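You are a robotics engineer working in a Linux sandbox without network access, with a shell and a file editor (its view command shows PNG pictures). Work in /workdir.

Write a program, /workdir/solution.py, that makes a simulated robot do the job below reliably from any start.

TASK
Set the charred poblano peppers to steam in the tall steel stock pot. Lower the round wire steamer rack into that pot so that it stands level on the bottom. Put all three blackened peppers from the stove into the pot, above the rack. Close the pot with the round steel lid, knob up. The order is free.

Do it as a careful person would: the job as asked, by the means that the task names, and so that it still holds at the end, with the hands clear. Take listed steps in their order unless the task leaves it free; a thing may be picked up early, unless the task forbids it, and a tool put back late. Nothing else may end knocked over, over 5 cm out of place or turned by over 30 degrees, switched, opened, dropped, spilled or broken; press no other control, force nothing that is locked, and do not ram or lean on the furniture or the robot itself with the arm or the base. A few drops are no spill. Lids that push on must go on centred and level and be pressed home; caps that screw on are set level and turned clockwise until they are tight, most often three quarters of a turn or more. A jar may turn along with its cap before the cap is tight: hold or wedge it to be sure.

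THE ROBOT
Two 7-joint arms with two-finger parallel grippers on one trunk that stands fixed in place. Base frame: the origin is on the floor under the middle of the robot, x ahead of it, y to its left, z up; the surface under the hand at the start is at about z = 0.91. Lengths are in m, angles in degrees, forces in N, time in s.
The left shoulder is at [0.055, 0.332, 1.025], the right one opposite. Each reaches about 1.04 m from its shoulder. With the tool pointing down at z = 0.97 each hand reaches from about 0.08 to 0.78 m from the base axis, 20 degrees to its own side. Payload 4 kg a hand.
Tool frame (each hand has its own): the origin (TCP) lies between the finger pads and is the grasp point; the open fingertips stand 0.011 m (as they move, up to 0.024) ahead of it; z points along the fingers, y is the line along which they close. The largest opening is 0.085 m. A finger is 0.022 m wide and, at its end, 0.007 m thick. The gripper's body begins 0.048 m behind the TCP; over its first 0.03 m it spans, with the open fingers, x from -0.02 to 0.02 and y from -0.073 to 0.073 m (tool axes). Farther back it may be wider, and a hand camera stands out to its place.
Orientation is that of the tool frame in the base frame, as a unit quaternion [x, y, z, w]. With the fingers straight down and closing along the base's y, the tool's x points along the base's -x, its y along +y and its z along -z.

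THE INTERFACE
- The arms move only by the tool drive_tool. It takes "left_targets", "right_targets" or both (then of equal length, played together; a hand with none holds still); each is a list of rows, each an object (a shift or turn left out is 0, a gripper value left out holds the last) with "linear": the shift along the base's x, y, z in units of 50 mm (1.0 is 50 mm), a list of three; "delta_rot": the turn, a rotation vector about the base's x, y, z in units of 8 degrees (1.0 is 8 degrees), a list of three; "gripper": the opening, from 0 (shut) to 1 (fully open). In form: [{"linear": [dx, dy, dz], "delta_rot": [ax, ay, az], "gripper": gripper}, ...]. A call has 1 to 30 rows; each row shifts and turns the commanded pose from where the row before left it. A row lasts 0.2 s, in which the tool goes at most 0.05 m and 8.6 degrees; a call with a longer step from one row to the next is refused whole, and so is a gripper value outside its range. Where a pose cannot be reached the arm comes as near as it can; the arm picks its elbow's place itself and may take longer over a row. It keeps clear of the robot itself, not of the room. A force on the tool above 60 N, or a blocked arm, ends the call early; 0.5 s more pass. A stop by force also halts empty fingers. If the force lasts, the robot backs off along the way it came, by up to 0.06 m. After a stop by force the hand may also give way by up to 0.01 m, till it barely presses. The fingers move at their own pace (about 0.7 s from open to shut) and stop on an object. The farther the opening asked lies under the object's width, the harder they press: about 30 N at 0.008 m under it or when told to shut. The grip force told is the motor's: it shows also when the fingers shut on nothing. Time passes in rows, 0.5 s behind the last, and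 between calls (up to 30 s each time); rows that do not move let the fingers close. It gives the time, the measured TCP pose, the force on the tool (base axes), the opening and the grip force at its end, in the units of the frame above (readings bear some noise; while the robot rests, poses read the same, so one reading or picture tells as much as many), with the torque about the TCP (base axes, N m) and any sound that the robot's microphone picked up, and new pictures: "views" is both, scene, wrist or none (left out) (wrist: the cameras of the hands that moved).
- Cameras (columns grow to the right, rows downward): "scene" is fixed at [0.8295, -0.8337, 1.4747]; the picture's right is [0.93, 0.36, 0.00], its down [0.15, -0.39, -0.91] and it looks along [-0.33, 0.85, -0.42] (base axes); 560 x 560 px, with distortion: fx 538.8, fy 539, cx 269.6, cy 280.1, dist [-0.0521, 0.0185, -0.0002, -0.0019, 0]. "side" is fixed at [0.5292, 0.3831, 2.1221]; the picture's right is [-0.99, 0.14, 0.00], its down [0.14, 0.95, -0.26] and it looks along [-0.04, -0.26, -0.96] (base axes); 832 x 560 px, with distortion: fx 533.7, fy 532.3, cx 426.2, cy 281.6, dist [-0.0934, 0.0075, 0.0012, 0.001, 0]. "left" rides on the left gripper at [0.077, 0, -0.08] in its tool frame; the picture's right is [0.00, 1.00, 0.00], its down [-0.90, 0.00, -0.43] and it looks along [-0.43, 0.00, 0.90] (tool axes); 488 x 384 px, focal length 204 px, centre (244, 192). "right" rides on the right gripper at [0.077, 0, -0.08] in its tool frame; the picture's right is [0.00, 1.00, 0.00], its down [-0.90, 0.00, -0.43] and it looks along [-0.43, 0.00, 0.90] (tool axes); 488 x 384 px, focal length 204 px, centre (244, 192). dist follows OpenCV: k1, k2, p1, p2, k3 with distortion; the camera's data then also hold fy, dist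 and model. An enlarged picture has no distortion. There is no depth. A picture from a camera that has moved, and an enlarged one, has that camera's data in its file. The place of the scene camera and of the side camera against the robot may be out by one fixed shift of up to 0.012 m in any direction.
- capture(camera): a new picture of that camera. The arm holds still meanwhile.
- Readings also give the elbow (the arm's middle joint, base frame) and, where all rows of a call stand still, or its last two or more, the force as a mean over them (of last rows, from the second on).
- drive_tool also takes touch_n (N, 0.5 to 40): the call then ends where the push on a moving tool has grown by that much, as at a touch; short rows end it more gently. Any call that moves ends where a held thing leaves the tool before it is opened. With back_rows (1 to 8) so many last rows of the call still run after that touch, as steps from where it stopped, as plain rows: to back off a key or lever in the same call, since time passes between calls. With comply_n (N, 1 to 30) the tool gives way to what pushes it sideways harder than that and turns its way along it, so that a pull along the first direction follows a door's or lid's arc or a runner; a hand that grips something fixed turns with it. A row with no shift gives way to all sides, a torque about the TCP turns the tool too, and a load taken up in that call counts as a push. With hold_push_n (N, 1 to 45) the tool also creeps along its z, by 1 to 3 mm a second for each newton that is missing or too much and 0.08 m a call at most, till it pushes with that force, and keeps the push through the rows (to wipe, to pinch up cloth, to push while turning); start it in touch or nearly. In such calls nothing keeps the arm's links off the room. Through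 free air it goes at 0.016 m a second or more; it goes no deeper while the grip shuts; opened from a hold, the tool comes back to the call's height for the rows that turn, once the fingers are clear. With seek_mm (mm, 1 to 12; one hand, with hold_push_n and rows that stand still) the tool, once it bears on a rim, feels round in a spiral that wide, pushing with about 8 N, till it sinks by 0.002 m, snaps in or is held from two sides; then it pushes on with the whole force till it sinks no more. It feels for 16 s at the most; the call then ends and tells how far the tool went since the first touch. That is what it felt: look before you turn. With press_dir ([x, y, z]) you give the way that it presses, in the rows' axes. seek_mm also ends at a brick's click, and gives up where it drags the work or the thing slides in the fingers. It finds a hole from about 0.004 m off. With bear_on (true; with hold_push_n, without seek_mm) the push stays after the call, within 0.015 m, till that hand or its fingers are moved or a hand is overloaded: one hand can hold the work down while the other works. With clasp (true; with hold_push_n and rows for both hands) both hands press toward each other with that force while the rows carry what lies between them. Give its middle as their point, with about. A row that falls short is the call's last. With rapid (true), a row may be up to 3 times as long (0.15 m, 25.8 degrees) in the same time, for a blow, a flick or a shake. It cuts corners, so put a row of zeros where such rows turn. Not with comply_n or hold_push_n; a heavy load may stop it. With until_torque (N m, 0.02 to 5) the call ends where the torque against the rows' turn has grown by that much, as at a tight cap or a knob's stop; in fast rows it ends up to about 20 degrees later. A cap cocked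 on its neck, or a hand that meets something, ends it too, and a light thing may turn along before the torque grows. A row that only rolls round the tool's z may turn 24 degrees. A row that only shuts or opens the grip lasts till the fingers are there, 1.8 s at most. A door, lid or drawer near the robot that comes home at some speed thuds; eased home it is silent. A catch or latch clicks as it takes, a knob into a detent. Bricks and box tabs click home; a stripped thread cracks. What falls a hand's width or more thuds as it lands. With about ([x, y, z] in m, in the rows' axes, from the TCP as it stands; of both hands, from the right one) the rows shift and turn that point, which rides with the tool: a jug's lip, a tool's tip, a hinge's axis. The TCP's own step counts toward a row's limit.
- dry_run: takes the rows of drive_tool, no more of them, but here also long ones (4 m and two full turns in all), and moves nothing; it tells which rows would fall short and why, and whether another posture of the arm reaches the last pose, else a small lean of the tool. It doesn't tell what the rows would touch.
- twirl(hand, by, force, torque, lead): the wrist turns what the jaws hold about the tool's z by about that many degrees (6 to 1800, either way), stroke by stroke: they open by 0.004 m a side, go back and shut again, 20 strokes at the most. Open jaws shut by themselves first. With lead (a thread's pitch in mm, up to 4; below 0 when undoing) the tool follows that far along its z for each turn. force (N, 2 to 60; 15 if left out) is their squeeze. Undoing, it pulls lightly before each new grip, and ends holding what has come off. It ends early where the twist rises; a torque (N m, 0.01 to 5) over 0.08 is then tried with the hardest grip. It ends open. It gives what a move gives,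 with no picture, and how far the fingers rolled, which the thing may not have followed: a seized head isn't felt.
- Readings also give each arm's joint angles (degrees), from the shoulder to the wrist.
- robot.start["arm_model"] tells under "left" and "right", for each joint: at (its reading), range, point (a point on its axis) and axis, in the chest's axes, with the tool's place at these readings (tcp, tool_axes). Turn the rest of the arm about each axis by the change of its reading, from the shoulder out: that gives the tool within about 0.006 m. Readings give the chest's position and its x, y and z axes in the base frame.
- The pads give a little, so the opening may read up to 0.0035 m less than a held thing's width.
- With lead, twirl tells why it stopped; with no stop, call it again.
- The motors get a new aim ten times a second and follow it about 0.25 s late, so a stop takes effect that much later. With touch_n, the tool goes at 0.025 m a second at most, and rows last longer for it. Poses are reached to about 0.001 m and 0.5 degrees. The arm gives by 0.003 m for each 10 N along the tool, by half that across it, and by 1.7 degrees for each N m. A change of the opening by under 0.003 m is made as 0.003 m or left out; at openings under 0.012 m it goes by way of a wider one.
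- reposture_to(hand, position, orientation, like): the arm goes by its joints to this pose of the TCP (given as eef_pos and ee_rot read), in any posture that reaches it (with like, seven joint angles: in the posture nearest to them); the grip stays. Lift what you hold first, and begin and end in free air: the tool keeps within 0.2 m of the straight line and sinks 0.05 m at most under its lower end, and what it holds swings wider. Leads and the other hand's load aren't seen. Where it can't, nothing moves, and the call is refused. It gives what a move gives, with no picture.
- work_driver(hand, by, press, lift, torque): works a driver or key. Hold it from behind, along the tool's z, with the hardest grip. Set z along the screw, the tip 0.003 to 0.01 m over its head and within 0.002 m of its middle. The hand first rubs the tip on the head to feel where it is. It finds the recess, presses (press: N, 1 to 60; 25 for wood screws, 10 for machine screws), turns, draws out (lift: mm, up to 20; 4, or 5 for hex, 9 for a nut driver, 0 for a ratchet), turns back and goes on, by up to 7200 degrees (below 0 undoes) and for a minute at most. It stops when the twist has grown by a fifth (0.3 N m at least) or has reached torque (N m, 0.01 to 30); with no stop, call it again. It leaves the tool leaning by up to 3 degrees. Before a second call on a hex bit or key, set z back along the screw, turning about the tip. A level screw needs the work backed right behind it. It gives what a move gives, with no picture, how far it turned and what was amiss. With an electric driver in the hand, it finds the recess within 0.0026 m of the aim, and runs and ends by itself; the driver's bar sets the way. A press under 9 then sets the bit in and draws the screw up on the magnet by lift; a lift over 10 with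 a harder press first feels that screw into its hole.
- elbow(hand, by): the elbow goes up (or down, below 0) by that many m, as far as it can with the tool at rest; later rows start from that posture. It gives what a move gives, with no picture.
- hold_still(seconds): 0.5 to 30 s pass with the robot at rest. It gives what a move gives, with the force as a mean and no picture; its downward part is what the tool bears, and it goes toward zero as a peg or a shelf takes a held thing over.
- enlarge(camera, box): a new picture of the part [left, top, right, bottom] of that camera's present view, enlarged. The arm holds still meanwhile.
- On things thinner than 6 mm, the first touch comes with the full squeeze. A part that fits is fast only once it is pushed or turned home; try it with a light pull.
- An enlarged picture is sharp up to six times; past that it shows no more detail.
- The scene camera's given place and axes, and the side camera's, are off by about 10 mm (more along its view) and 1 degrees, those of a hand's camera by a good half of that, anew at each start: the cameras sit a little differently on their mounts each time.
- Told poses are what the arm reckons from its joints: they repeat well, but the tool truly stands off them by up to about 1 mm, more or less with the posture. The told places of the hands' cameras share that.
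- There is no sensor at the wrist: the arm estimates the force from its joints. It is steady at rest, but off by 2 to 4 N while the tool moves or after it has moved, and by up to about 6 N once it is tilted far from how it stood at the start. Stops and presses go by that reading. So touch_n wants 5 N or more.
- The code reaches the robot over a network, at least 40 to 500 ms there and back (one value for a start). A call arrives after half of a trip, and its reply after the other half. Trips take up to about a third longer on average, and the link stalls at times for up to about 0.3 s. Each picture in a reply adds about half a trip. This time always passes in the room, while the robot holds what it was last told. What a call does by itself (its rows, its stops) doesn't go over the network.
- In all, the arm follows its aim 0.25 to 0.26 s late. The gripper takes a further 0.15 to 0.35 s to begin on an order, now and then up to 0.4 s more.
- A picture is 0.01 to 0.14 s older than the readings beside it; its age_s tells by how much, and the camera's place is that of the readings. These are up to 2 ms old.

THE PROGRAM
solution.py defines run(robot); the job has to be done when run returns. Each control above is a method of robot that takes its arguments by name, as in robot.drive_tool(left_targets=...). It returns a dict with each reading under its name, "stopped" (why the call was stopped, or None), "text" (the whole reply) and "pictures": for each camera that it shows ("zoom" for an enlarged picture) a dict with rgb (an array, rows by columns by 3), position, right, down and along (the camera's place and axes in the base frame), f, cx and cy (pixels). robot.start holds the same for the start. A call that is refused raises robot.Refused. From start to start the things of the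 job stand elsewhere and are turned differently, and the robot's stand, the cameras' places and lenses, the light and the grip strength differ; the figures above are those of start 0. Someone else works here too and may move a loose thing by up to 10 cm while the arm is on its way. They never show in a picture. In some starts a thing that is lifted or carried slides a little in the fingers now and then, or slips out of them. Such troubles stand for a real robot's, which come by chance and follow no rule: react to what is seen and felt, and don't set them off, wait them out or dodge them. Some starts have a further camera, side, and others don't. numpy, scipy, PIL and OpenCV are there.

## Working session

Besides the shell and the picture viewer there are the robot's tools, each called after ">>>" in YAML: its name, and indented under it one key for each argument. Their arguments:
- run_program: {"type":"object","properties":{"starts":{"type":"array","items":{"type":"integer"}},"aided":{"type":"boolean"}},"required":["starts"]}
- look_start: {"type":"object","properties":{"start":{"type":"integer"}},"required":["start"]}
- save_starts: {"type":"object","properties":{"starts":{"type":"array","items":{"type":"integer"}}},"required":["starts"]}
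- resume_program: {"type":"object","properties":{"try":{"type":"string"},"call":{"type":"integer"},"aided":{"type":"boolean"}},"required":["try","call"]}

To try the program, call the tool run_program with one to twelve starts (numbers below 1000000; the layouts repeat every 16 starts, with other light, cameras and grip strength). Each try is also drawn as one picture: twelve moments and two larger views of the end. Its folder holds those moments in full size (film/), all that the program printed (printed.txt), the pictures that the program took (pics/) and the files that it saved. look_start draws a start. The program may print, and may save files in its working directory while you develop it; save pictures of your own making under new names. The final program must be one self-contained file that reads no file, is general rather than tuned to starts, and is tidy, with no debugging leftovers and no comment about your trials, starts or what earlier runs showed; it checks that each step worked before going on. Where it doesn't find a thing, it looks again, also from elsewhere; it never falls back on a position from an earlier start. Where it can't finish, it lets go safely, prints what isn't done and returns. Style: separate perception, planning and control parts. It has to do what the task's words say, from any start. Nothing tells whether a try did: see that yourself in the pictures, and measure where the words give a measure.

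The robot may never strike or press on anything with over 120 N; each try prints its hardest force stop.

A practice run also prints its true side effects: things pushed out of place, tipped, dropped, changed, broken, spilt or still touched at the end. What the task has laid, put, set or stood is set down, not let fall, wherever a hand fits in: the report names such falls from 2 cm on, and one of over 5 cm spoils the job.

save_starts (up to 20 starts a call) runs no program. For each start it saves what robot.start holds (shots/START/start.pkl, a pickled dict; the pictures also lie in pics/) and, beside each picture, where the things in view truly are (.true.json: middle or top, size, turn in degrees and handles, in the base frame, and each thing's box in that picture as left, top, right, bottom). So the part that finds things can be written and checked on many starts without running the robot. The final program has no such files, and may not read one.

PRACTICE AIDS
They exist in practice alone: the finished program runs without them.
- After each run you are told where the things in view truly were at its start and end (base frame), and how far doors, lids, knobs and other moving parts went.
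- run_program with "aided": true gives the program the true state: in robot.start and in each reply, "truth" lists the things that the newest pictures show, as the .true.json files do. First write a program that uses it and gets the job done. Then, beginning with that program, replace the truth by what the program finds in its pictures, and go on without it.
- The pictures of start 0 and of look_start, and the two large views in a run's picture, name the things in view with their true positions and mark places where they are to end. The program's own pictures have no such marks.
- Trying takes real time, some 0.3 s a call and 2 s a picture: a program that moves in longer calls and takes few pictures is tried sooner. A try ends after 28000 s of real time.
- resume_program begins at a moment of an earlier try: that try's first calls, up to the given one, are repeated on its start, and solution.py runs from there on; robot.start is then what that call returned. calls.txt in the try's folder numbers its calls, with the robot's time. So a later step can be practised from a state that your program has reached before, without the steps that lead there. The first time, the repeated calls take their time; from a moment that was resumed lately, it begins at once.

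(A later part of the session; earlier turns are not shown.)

View /workdir/runs/059_start3020/film.png

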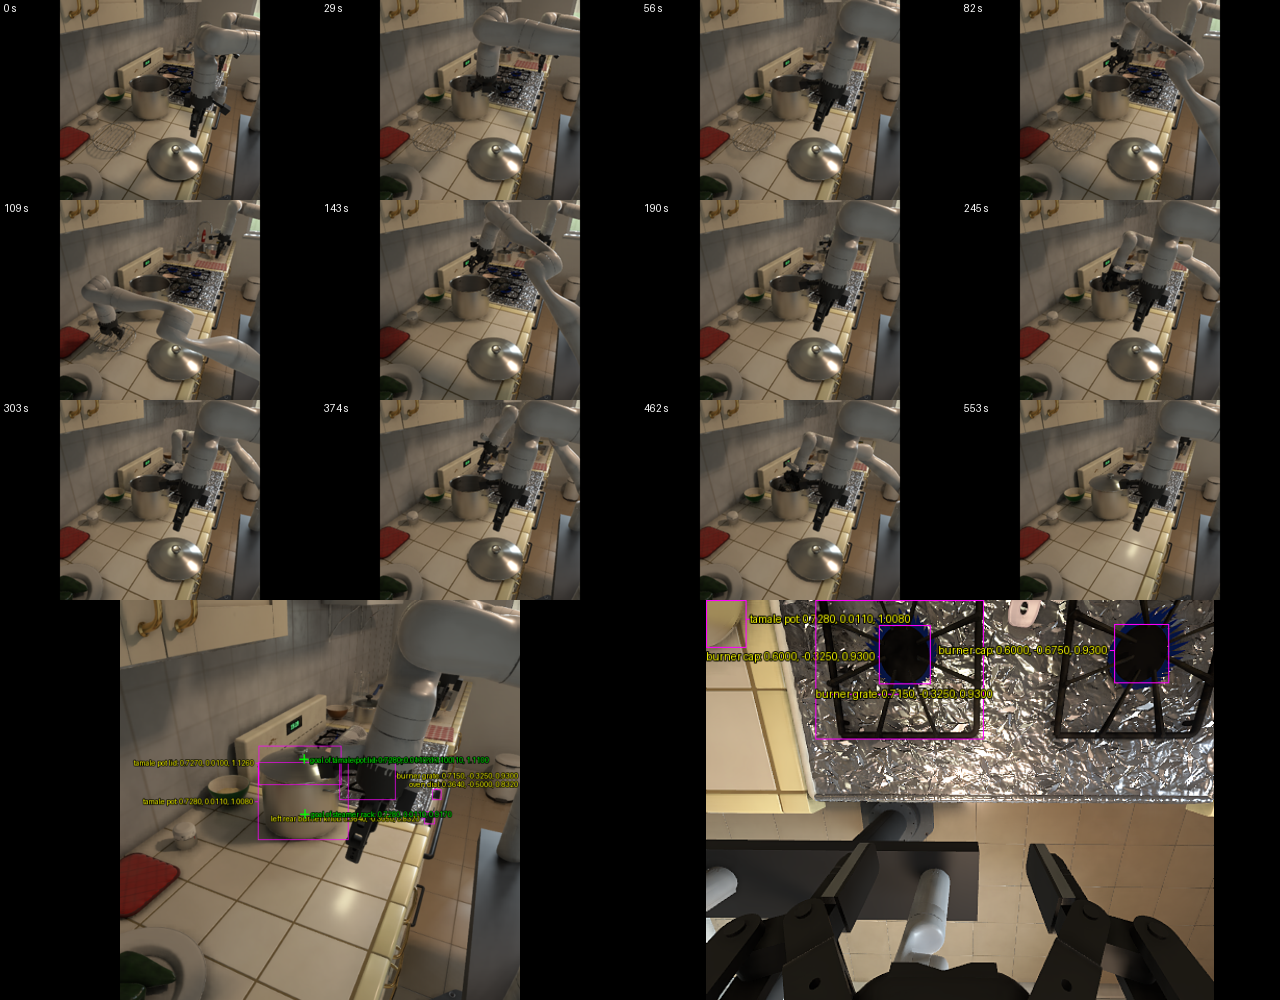

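>>> run_program:
  starts: [3024,3025,3026,3027,4013,4030,4047,4052]

```text
start 3024: the program ran to its end; ended at 502 s after 300 calls; force stops 0; side effects: none; picture: runs/060_start3024/film.png
truly, at the start (base frame, m): steamer rack middle [0.73, 0.27, 0.931], turned -90.0 degrees; tamale pot top [0.5, 0.07, 0.917], turned 0.0 degrees; charred poblano pepper middle [0.551, -0.247, 0.968], turned 70.0 degrees; tamale pot middle [0.5, 0.07, 1.008], turned 0.0 degrees; charred poblano pepper middle [0.613, -0.215, 0.964], turned 73.0 degrees; charred poblano pepper middle [0.585, -0.334, 0.972], turned -144.0 degrees; tamale pot lid middle [0.449, 0.434, 0.942], turned 178.0 degrees; burner cap middle [0.55, -0.275, 0.93], turned -90.0 degrees; left rear burner knob middle [0.314, -0.255, 0.832], turned to 128.0 degrees (shut 0.0, open 170.0); oven dial middle [0.314, -0.45, 0.832], turned to 0.0 degrees (shut 0.0, open 270.0); burner grate middle [0.665, -0.275, 0.93], turned -90.0 degrees; left front burner knob middle [0.314, -0.145, 0.832], turned to 128.0 degrees (shut 0.0, open 170.0); burner cap middle [0.55, -0.625, 0.93], turned -90.0 degrees; top drawer middle [0.528, 0.165, 0.78], slid to 0.0 (shut 0.0, open 0.475); spoon rest middle [0.703, -0.458, 0.924], turned -1.0 degrees; right rear burner knob middle [0.314, -0.645, 0.832], turned to 128.0 degrees (shut 0.0, open 170.0)
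truly, at the end (base frame, m): steamer rack middle [0.496, 0.065, 0.936], turned -30.0 degrees; tamale pot top [0.5, 0.07, 0.917], turned 0.0 degrees; charred poblano pepper middle [0.46, 0.046, 0.973], turned 30.0 degrees; tamale pot middle [0.5, 0.07, 1.008], turned 0.0 degrees; charred poblano pepper middle [0.507, 0.121, 0.974], turned -57.0 degrees; charred poblano pepper middle [0.522, 0.049, 0.996], turned 133.0 degrees; tamale pot lid middle [0.501, 0.071, 1.127], turned 133.0 degrees; burner cap middle [0.55, -0.275, 0.93], turned -90.0 degrees; burner cap middle [0.55, -0.625, 0.93], turned -90.0 degrees; burner grate middle [0.665, -0.275, 0.93], turned -90.0 degrees; left rear burner knob middle [0.314, -0.255, 0.832], turned to 128.0 degrees (shut 0.0, open 170.0); burner grate middle [0.665, -0.625, 0.93], turned -90.0 degrees; spoon rest middle [0.703, -0.458, 0.924], turned -1.0 degrees
truly, parts that move: left rear burner knob turns from 0 (shut) to 170 (open) degrees: 128 at the start, 128 to 128 on the way, 128 at the end; oven dial turns from 0 (shut) to 270 (open) degrees: 0 at the start, 0 to 0 on the way, 0 at the end; left front burner knob turns from 0 (shut) to 170 (open) degrees: 128 at the start, 128 to 128 on the way, 128 at the end; top drawer slides from 0 (shut) to 475 (open) mm: 0 at the start, 0 to 0 on the way, 0 at the end; right rear burner knob turns from 0 (shut) to 170 (open) degrees: 128 at the start, 128 to 128 on the way, 128 at the end; dial turns from 0 (shut) to 355 (open) degrees: 0 at the start, 0 to 0 on the way, 0 at the end
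The peppers lie on the rack in the pot, and the lid is on.

start 3025: the program ran to its end; ended at 551 s after 321 calls; force stops 0; side effects: none; picture: runs/060_start3025/film.png
truly, at the start (base frame, m): steamer rack middle [0.809, 0.208, 0.931], turned 88.0 degrees; tamale pot top [0.498, 0.065, 0.917], turned 76.0 degrees; charred poblano pepper middle [0.601, -0.297, 0.968], turned 70.0 degrees; tamale pot middle [0.498, 0.065, 1.008], turned 76.0 degrees; charred poblano pepper middle [0.663, -0.265, 0.964], turned 73.0 degrees; charred poblano pepper middle [0.635, -0.384, 0.972], turned -144.0 degrees; tamale pot lid middle [0.451, 0.419, 0.942], turned -95.0 degrees; left rear burner knob middle [0.364, -0.305, 0.832], turned to 128.0 degrees (shut 0.0, open 170.0); burner cap middle [0.6, -0.325, 0.93], turned -90.0 degrees; left front burner knob middle [0.364, -0.195, 0.832], turned to 128.0 degrees (shut 0.0, open 170.0); oven dial middle [0.364, -0.5, 0.832], turned to 0.0 degrees (shut 0.0, open 270.0); burner grate middle [0.715, -0.325, 0.93], turned -90.0 degrees; tongs middle [0.457, 0.722, 0.927], turned 0.0 degrees
truly, at the end (base frame, m): steamer rack middle [0.497, 0.065, 0.936], turned 149.0 degrees; tamale pot top [0.498, 0.065, 0.917], turned 76.0 degrees; charred poblano pepper middle [0.45, 0.039, 0.973], turned 28.0 degrees; tamale pot middle [0.498, 0.065, 1.008], turned 76.0 degrees; charred poblano pepper middle [0.506, 0.105, 0.974], turned -56.0 degrees; charred poblano pepper middle [0.511, 0.039, 0.998], turned 157.0 degrees; tamale pot lid middle [0.498, 0.065, 1.126], turned -139.0 degrees; burner cap middle [0.6, -0.325, 0.93], turned -90.0 degrees; oven dial middle [0.364, -0.5, 0.832],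 turned to 0.0 degrees (shut 0.0, open 270.0); left rear burner knob middle [0.364, -0.305, 0.832], turned to 128.0 degrees (shut 0.0, open 170.0); burner grate middle [0.715, -0.325, 0.93], turned -90.0 degrees; tongs middle [0.457, 0.722, 0.927], turned 0.0 degrees; burner cap middle [0.6, -0.675, 0.93], turned -90.0 degrees; left front burner knob middle [0.364, -0.195, 0.832], turned to 128.0 degrees (shut 0.0, open 170.0)
truly, parts that move: left rear burner knob turns from 0 (shut) to 170 (open) degrees: 128 at the start, 128 to 128 on the way, 128 at the end; left front burner knob turns from 0 (shut) to 170 (open) degrees: 128 at the start, 128 to 128 on the way, 128 at the end; oven dial turns from 0 (shut) to 270 (open) degrees: 0 at the start, 0 to 0 on the way, 0 at the end; top drawer slides from 0 (shut) to 475 (open) mm: 0 at the start, 0 to 0 on the way, 0 at the end; dial turns from 0 (shut) to 355 (open) degrees: 0 at the start, 0 to 0 on the way, 0 at the end
The peppers lie on the rack in the pot, and the lid is on.

start 3026: the program ran to its end; ended at 484 s after 298 calls; force stops 0; side effects: none; picture: runs/060_start3026/film.png
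truly, at the start (base frame, m): steamer rack middle [0.73, 0.22, 0.931], turned -90.0 degrees; tamale pot top [0.5, 0.02, 0.917], turned 0.0 degrees; charred poblano pepper middle [0.551, -0.297, 0.968], turned 70.0 degrees; tamale pot middle [0.5, 0.02, 1.008], turned 0.0 degrees; charred poblano pepper middle [0.613, -0.265, 0.964], turned 73.0 degrees; charred poblano pepper middle [0.585, -0.384, 0.972], turned -144.0 degrees; tamale pot lid middle [0.44, 0.323, 0.942], turned -154.0 degrees; burner cap middle [0.55, -0.325, 0.93], turned -90.0 degrees; left rear burner knob middle [0.314, -0.305, 0.832], turned to 128.0 degrees (shut 0.0, open 170.0); left front burner knob middle [0.314, -0.195, 0.832], turned to 128.0 degrees (shut 0.0, open 170.0); oven dial middle [0.314, -0.5, 0.832], turned to 0.0 degrees (shut 0.0, open 270.0); burner grate middle [0.665, -0.325, 0.93], turned -90.0 degrees; burner cap middle [0.55, -0.675, 0.93], turned -90.0 degrees; tongs middle [0.407, 0.722, 0.927], turned 0.0 degrees; top drawer middle [0.528, 0.115, 0.78], slid to 0.0 (shut 0.0, open 0.475); spoon rest middle [0.703, -0.508, 0.924], turned -1.0 degrees
truly, at the end (base frame, m): steamer rack middle [0.5, 0.021, 0.936], turned 145.0 degrees; tamale pot top [0.5, 0.02, 0.917], turned 0.0 degrees; charred poblano pepper middle [0.524, -0.031, 0.973], turned 103.0 degrees; tamale pot middle [0.5, 0.02, 1.008], turned 0.0 degrees; charred poblano pepper middle [0.446, 0.024, 0.974], turned 4.0 degrees; charred poblano pepper middle [0.518, 0.046, 0.99], turned -176.0 degrees; tamale pot lid middle [0.501, 0.02, 1.126], turned 171.0 degrees; burner cap middle [0.55, -0.325, 0.93], turned -90.0 degrees; burner grate middle [0.665, -0.325, 0.93], turned -90.0 degrees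; oven dial middle [0.314, -0.5, 0.832], turned to 0.0 degrees (shut 0.0, open 270.0); left rear burner knob middle [0.314, -0.305, 0.832], turned to 128.0 degrees (shut 0.0, open 170.0); burner cap middle [0.55, -0.675, 0.93], turned -90.0 degrees; tongs middle [0.407, 0.722, 0.927], turned 0.0 degrees; spoon rest middle [0.703, -0.508, 0.924], turned -1.0 degrees; left front burner knob middle [0.314, -0.195, 0.832], turned to 128.0 degrees (shut 0.0, open 170.0); raw poblano pepper middle [0.705, 0.639, 0.942], turned -170.0 degrees
truly, parts that move: left rear burner knob turns from 0 (shut) to 170 (open) degrees: 128 at the start, 128 to 128 on the way, 128 at the end; left front burner knob turns from 0 (shut) to 170 (open) degrees: 128 at the start, 128 to 128 on the way, 128 at the end; oven dial turns from 0 (shut) to 270 (open) degrees: 0 at the start, 0 to 0 on the way, 0 at the end; top drawer slides from 0 (shut) to 475 (open) mm: 0 at the start, 0 to 0 on the way, 0 at the end; dial turns from 0 (shut) to 355 (open) degrees: 0 at the start, 0 to 0 on the way, 0 at the end; second drawer slides from 0 (shut) to 475 (open) mm: 0 at the start, 0 to 0 on the way, 0 at the end
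The peppers lie on the rack in the pot, and the lid is on.

start 3027: the program ran to its end; ended at 633 s after 356 calls; force stops 0; side effects: none; picture: runs/060_start3027/film.png
truly, at the start (base frame, m): steamer rack middle [0.78, 0.17, 0.931], turned -90.0 degrees; tamale pot top [0.55, -0.03, 0.917], turned 0.0 degrees; charred poblano pepper middle [0.601, -0.347, 0.968], turned 70.0 degrees; tamale pot middle [0.55, -0.03, 1.008], turned 0.0 degrees; charred poblano pepper middle [0.663, -0.315, 0.964], turned 73.0 degrees; charred poblano pepper middle [0.635, -0.434, 0.972], turned -144.0 degrees; tamale pot lid middle [0.507, 0.282, 0.942], turned 161.0 degrees; left rear burner knob middle [0.364, -0.355, 0.832], turned to 128.0 degrees (shut 0.0, open 170.0); burner cap middle [0.6, -0.375, 0.93], turned -90.0 degrees; left front burner knob middle [0.364, -0.245, 0.832], turned to 128.0 degrees (shut 0.0, open 170.0); oven dial middle [0.364, -0.55, 0.832], turned to 0.0 degrees (shut 0.0, open 270.0); burner grate middle [0.715, -0.375, 0.93], turned -90.0 degrees; tongs middle [0.457, 0.672, 0.927], turned 0.0 degrees
truly, at the end (base frame, m): steamer rack middle [0.55, -0.031, 0.936], turned -36.0 degrees; tamale pot top [0.55, -0.03, 0.917], turned 0.0 degrees; charred poblano pepper middle [0.5, -0.032, 0.973], turned 4.0 degrees; tamale pot middle [0.55, -0.03, 1.008], turned 0.0 degrees; charred poblano pepper middle [0.592, -0.045, 0.974], turned 111.0 degrees; charred poblano pepper middle [0.558, 0.005, 0.994], turned 152.0 degrees; tamale pot lid middle [0.551, -0.031, 1.126], turned 135.0 degrees; burner cap middle [0.6, -0.375, 0.93], turned -90.0 degrees; tongs middle [0.457, 0.672, 0.927], turned 0.0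 degrees; burner grate middle [0.715, -0.375, 0.93], turned -90.0 degrees; left front burner knob middle [0.364, -0.245, 0.832], turned to 128.0 degrees (shut 0.0, open 170.0)
truly, parts that move: left rear burner knob turns from 0 (shut) to 170 (open) degrees: 128 at the start, 128 to 128 on the way, 128 at the end; left front burner knob turns from 0 (shut) to 170 (open) degrees: 128 at the start, 128 to 128 on the way, 128 at the end; oven dial turns from 0 (shut) to 270 (open) degrees: 0 at the start, 0 to 0 on the way, 0 at the end; dial turns from 0 (shut) to 355 (open) degrees: 0 at the start, 0 to 0 on the way, 0 at the end; top drawer slides from 0 (shut) to 475 (open) mm: 0 at the start, 0 to 0 on the way, 0 at the end
Looking again, as the left arm stopped: stopped in row 9 (left hand): the held thing left the tool; the commanded pose is now the measured one.
Looking again, as the left arm stopped: stopped in row 7 (left hand): the held thing left the tool; the commanded pose is now the measured one.
The peppers lie on the rack in the pot, and the lid is on.

start 4013: the program ran to its end; ended at 525 s after 304 calls; force stops 0; side effects: none; picture: runs/060_start4013/film.png
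truly, at the start (base frame, m): steamer rack middle [0.712, 0.274, 0.931], turned 174.0 degrees; tamale pot top [0.5, 0.02, 0.917], turned 0.0 degrees; charred poblano pepper middle [0.551, -0.297, 0.968], turned 70.0 degrees; tamale pot middle [0.5, 0.02, 1.008], turned 0.0 degrees; charred poblano pepper middle [0.613, -0.265, 0.964], turned 73.0 degrees; charred poblano pepper middle [0.585, -0.384, 0.972], turned -144.0 degrees; tamale pot lid middle [0.403, 0.324, 0.942], turned -98.0 degrees; burner cap middle [0.55, -0.325, 0.93], turned -90.0 degrees; left rear burner knob middle [0.314, -0.305, 0.832], turned to 128.0 degrees (shut 0.0, open 170.0); left front burner knob middle [0.314, -0.195, 0.832], turned to 128.0 degrees (shut 0.0, open 170.0); oven dial middle [0.314, -0.5, 0.832], turned to 0.0 degrees (shut 0.0, open 270.0); burner grate middle [0.665, -0.325, 0.93], turned -90.0 degrees; burner cap middle [0.55, -0.675, 0.93], turned -90.0 degrees; tongs middle [0.407, 0.722, 0.927], turned 0.0 degrees; top drawer middle [0.528, 0.115, 0.78], slid to 0.0 (shut 0.0, open 0.475); spoon rest middle [0.703, -0.508, 0.924], turned -1.0 degrees
truly, at the end (base frame, m): steamer rack middle [0.5, 0.019, 0.936], turned 145.0 degrees; tamale pot top [0.5, 0.02, 0.917], turned 0.0 degrees; charred poblano pepper middle [0.486, -0.028, 0.973], turned 56.0 degrees; tamale pot middle [0.5, 0.02, 1.008], turned 0.0 degrees; charred poblano pepper middle [0.473, 0.05, 0.974], turned -17.0 degrees; charred poblano pepper middle [0.529, 0.032, 0.996], turned -152.0 degrees; tamale pot lid middle [0.5, 0.02, 1.126], turned -132.0 degrees; burner cap middle [0.55, -0.325, 0.93], turned -90.0 degrees; burner grate middle [0.665, -0.325, 0.93], turned -90.0 degrees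; left rear burner knob middle [0.314, -0.305, 0.832], turned to 128.0 degrees (shut 0.0, open 170.0); burner cap middle [0.55, -0.675, 0.93], turned -90.0 degrees; tongs middle [0.407, 0.722, 0.927], turned 0.0 degrees; spoon rest middle [0.703, -0.508, 0.924], turned -1.0 degrees; left front burner knob middle [0.314, -0.195, 0.832], turned to 128.0 degrees (shut 0.0, open 170.0)
truly, parts that move: left rear burner knob turns from 0 (shut) to 170 (open) degrees: 128 at the start, 128 to 128 on the way, 128 at the end; left front burner knob turns from 0 (shut) to 170 (open) degrees: 128 at the start, 128 to 128 on the way, 128 at the end; oven dial turns from 0 (shut) to 270 (open) degrees: 0 at the start, 0 to 0 on the way, 0 at the end; top drawer slides from 0 (shut) to 475 (open) mm: 0 at the start, 0 to 0 on the way, 0 at the end; dial turns from 0 (shut) to 355 (open) degrees: 0 at the start, 0 to 0 on the way, 0 at the end
The peppers lie on the rack in the pot, and the lid is on.

start 4030: the program ran to its end; ended at 551 s after 322 calls; force stops 0; side effects: none; picture: runs/060_start4030/film.png
truly, at the start (base frame, m): steamer rack middle [0.828, 0.136, 0.931], turned 102.0 degrees; tamale pot top [0.528, 0.028, 0.918], turned 176.0 degrees; charred poblano pepper middle [0.651, -0.247, 0.968], turned 70.0 degrees; tamale pot middle [0.528, 0.029, 1.008], turned 176.0 degrees; charred poblano pepper middle [0.713, -0.215, 0.964], turned 73.0 degrees; charred poblano pepper middle [0.685, -0.334, 0.972], turned -144.0 degrees; tamale pot lid middle [0.506, 0.427, 0.942], turned -174.0 degrees; left rear burner knob middle [0.414, -0.255, 0.832], turned to 128.0 degrees (shut 0.0, open 170.0); oven dial middle [0.414,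 -0.45, 0.832], turned to 0.0 degrees (shut 0.0, open 270.0); burner cap middle [0.65, -0.275, 0.93], turned -90.0 degrees; left front burner knob middle [0.414, -0.145, 0.832], turned to 128.0 degrees (shut 0.0, open 170.0); right rear burner knob middle [0.414, -0.645, 0.832], turned to 128.0 degrees (shut 0.0, open 170.0); burner grate middle [0.765, -0.275, 0.93], turned -90.0 degrees; burner cap middle [0.65, -0.625, 0.93], turned -90.0 degrees
truly, at the end (base frame, m): steamer rack middle [0.562, 0.076, 0.936], turned 153.0 degrees; tamale pot top [0.563, 0.075, 0.917], turned 177.0 degrees; charred poblano pepper middle [0.563, 0.027, 0.973], turned 74.0 degrees; tamale pot middle [0.563, 0.075, 1.008], turned 177.0 degrees; charred poblano pepper middle [0.525, 0.098, 0.974], turned 95.0 degrees; charred poblano pepper middle [0.581, 0.096, 0.995], turned 166.0 degrees; tamale pot lid middle [0.563, 0.075, 1.126], turned 147.0 degrees; oven dial middle [0.414, -0.45, 0.832], turned to 0.0 degrees (shut 0.0, open 270.0); burner cap middle [0.65, -0.275, 0.93], turned -90.0 degrees; left rear burner knob middle [0.414, -0.255, 0.832], turned to 128.0 degrees (shut 0.0, open 170.0); burner cap middle [0.65, -0.625, 0.93], turned -90.0 degrees; right rear burner knob middle [0.414, -0.645, 0.832], turned to 128.0 degrees (shut 0.0, open 170.0)
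truly, parts that move: left rear burner knob turns from 0 (shut) to 170 (open) degrees: 128 at the start, 128 to 128 on the way, 128 at the end; oven dial turns from 0 (shut) to 270 (open) degrees: 0 at the start, 0 to 0 on the way, 0 at the end; left front burner knob turns from 0 (shut) to 170 (open) degrees: 128 at the start, 128 to 128 on the way, 128 at the end; right rear burner knob turns from 0 (shut) to 170 (open) degrees: 128 at the start, 128 to 128 on the way, 128 at the end; top drawer slides from 0 (shut) to 475 (open) mm: 0 at the start, 0 to 0 on the way, 0 at the end; dial turns from 0 (shut) to 355 (open) degrees: 0 at the start, 0 to 0 on the way, 0 at the end
Looking again, as the thing to take has moved.
The peppers lie on the rack in the pot, and the lid is on.

start 4047: the program ran to its end; ended at 515 s after 310 calls; force stops 0; side effects: none; picture: runs/060_start4047/film.png
truly, at the start (base frame, m): steamer rack middle [0.73, 0.17, 0.931], turned -90.0 degrees; tamale pot top [0.5, -0.03, 0.917], turned 0.0 degrees; charred poblano pepper middle [0.551, -0.347, 0.968], turned 70.0 degrees; tamale pot middle [0.5, -0.03, 1.008], turned 0.0 degrees; charred poblano pepper middle [0.613, -0.315, 0.964], turned 73.0 degrees; charred poblano pepper middle [0.585, -0.434, 0.972], turned -144.0 degrees; tamale pot lid middle [0.412, 0.285, 0.942], turned 130.0 degrees; burner cap middle [0.55, -0.375, 0.93], turned -90.0 degrees; left rear burner knob middle [0.314, -0.355, 0.832], turned to 128.0 degrees (shut 0.0, open 170.0); left front burner knob middle [0.314, -0.245, 0.832], turned to 128.0 degrees (shut 0.0, open 170.0); burner grate middle [0.665, -0.375, 0.93], turned -90.0 degrees; oven dial middle [0.314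, -0.55, 0.832], turned to 0.0 degrees (shut 0.0, open 270.0); tongs middle [0.407, 0.672, 0.927], turned 0.0 degrees
truly, at the end (base frame, m): steamer rack middle [0.499, -0.03, 0.936], turned -39.0 degrees; tamale pot top [0.5, -0.03, 0.917], turned 0.0 degrees; charred poblano pepper middle [0.509, -0.08, 0.973], turned 78.0 degrees; tamale pot middle [0.5, -0.03, 1.008], turned 0.0 degrees; charred poblano pepper middle [0.463, -0.029, 0.974], turned 27.0 degrees; charred poblano pepper middle [0.519, 0.0, 0.993], turned -167.0 degrees; tamale pot lid middle [0.5, -0.029, 1.126], turned 98.0 degrees; burner cap middle [0.55, -0.375, 0.93], turned -90.0 degrees; burner grate middle [0.665, -0.375, 0.93], turned -90.0 degrees; tongs middle [0.407, 0.672, 0.927], turned 0.0 degrees; left rear burner knob middle [0.314, -0.355, 0.832], turned to 128.0 degrees (shut 0.0, open 170.0); oven dial middle [0.314, -0.55, 0.832], turned to 0.0 degrees (shut 0.0, open 270.0); left front burner knob middle [0.314, -0.245, 0.832], turned to 128.0 degrees (shut 0.0, open 170.0); raw poblano pepper middle [0.705, 0.589, 0.942], turned -170.0 degrees; burner cap middle [0.55, -0.725, 0.93], turned -90.0 degrees; raw poblano pepper middle [0.689, 0.642, 0.941], turned 11.0 degrees
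truly, parts that move: left rear burner knob turns from 0 (shut) to 170 (open) degrees: 128 at the start, 128 to 128 on the way, 128 at the end; left front burner knob turns from 0 (shut) to 170 (open) degrees: 128 at the start, 128 to 128 on the way, 128 at the end; oven dial turns from 0 (shut) to 270 (open) degrees: 0 at the start, 0 to 0 on the way, 0 at the end; dial turns from 0 (shut) to 355 (open) degrees: 0 at the start, 0 to 0 on the way, 0 at the end; top drawer slides from 0 (shut) to 475 (open) mm: 0 at the start, 0 to 0 on the way, 0 at the end; second drawer slides from 0 (shut) to 475 (open) mm: 0 at the start, 0 to 0 on the way, 0 at the end
The peppers lie on the rack in the pot, and the lid is on.

start 4052: the program ran to its end; ended at 545 s after 312 calls; force stops 0; side effects: none; picture: runs/060_start4052/film.png
truly, at the start (base frame, m): steamer rack middle [0.716, 0.31, 0.931], turned -108.0 degrees; tamale pot top [0.55, 0.02, 0.917], turned 0.0 degrees; charred poblano pepper middle [0.601, -0.297, 0.968], turned 70.0 degrees; tamale pot middle [0.55, 0.02, 1.008], turned 0.0 degrees; charred poblano pepper middle [0.663, -0.265, 0.964], turned 73.0 degrees; charred poblano pepper middle [0.635, -0.384, 0.972], turned -144.0 degrees; tamale pot lid middle [0.436, 0.372, 0.942], turned -85.0 degrees; left rear burner knob middle [0.364, -0.305, 0.832], turned to 128.0 degrees (shut 0.0, open 170.0); burner cap middle [0.6, -0.325, 0.93], turned -90.0 degrees; left front burner knob middle [0.364, -0.195, 0.832], turned to 128.0 degrees (shut 0.0, open 170.0); oven dial middle [0.364, -0.5, 0.832], turned to 0.0 degrees (shut 0.0, open 270.0); burner grate middle [0.715, -0.325, 0.93], turned -90.0 degrees; tongs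 middle [0.457, 0.722, 0.927], turned 0.0 degrees
truly, at the end (base frame, m): steamer rack middle [0.551, 0.021, 0.936], turned -32.0 degrees; tamale pot top [0.55, 0.02, 0.917], turned 0.0 degrees; charred poblano pepper middle [0.523, -0.023, 0.973], turned 56.0 degrees; tamale pot middle [0.55, 0.02, 1.008], turned 0.0 degrees; charred poblano pepper middle [0.527, 0.062, 0.974], turned -18.0 degrees; charred poblano pepper middle [0.591, 0.025, 0.987], turned 82.0 degrees; tamale pot lid middle [0.55, 0.02, 1.126], turned -123.0 degrees; burner cap middle [0.6, -0.325, 0.93], turned -90.0 degrees; left rear burner knob middle [0.364, -0.305, 0.832], turned to 128.0 degrees (shut 0.0, open 170.0); burner grate middle [0.715, -0.325, 0.93], turned -90.0 degrees; burner cap middle [0.6, -0.675, 0.93], turned -90.0 degrees; tongs middle [0.457, 0.722, 0.927], turned 0.0 degrees; left front burner knob middle [0.364, -0.195, 0.832], turned to 128.0 degrees (shut 0.0, open 170.0)
truly, parts that move: left rear burner knob turns from 0 (shut) to 170 (open) degrees: 128 at the start, 128 to 128 on the way, 128 at the end; left front burner knob turns from 0 (shut) to 170 (open) degrees: 128 at the start, 128 to 128 on the way, 128 at the end; oven dial turns from 0 (shut) to 270 (open) degrees: 0 at the start, 0 to 0 on the way, 0 at the end; top drawer slides from 0 (shut) to 475 (open) mm: 0 at the start, 0 to 0 on the way, 0 at the end; dial turns from 0 (shut) to 355 (open) degrees: 0 at the start, 0 to 0 on the way, 0 at the end; second drawer slides from 0 (shut) to 475 (open) mm: 0 at the start, 0 to 0 on the way, 0 at the end
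The peppers lie on the rack in the pot, and the lid is on.
```

View /workdir/runs/060_start4030/film.png

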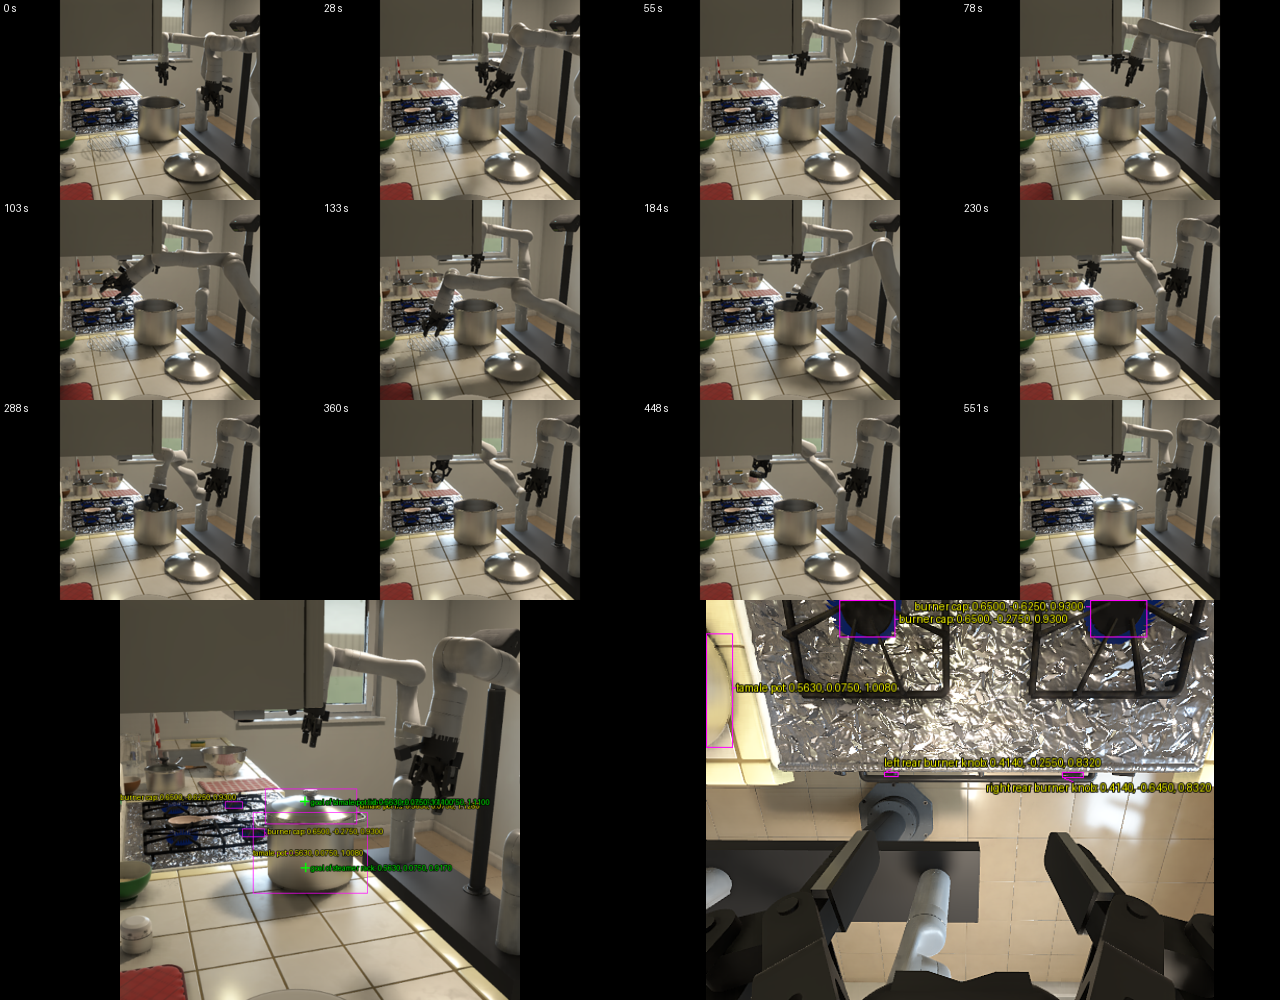

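```bash
cd /workdir; cmp solution.py runs/060_start4030/solution.py && cmp solution.py runs/059_start3012/solution.py && echo "same file as tested"; python -m py_compile solution.py; grep -nE "open\(|pickle|truth|note\(|TODO|debug|[Ss]tart [0-9]" solution.py; grep -n "^import\|^from" solution.py; grep -c "print(" solution.py; wc -l solution.py
```

```text
same file as tested
6:from collections import namedtuple
8:import cv2
9:import numpy as np
10:from scipy import ndimage, optimize
11:from scipy.spatial.transform import Rotation
4
1322 solution.py
```

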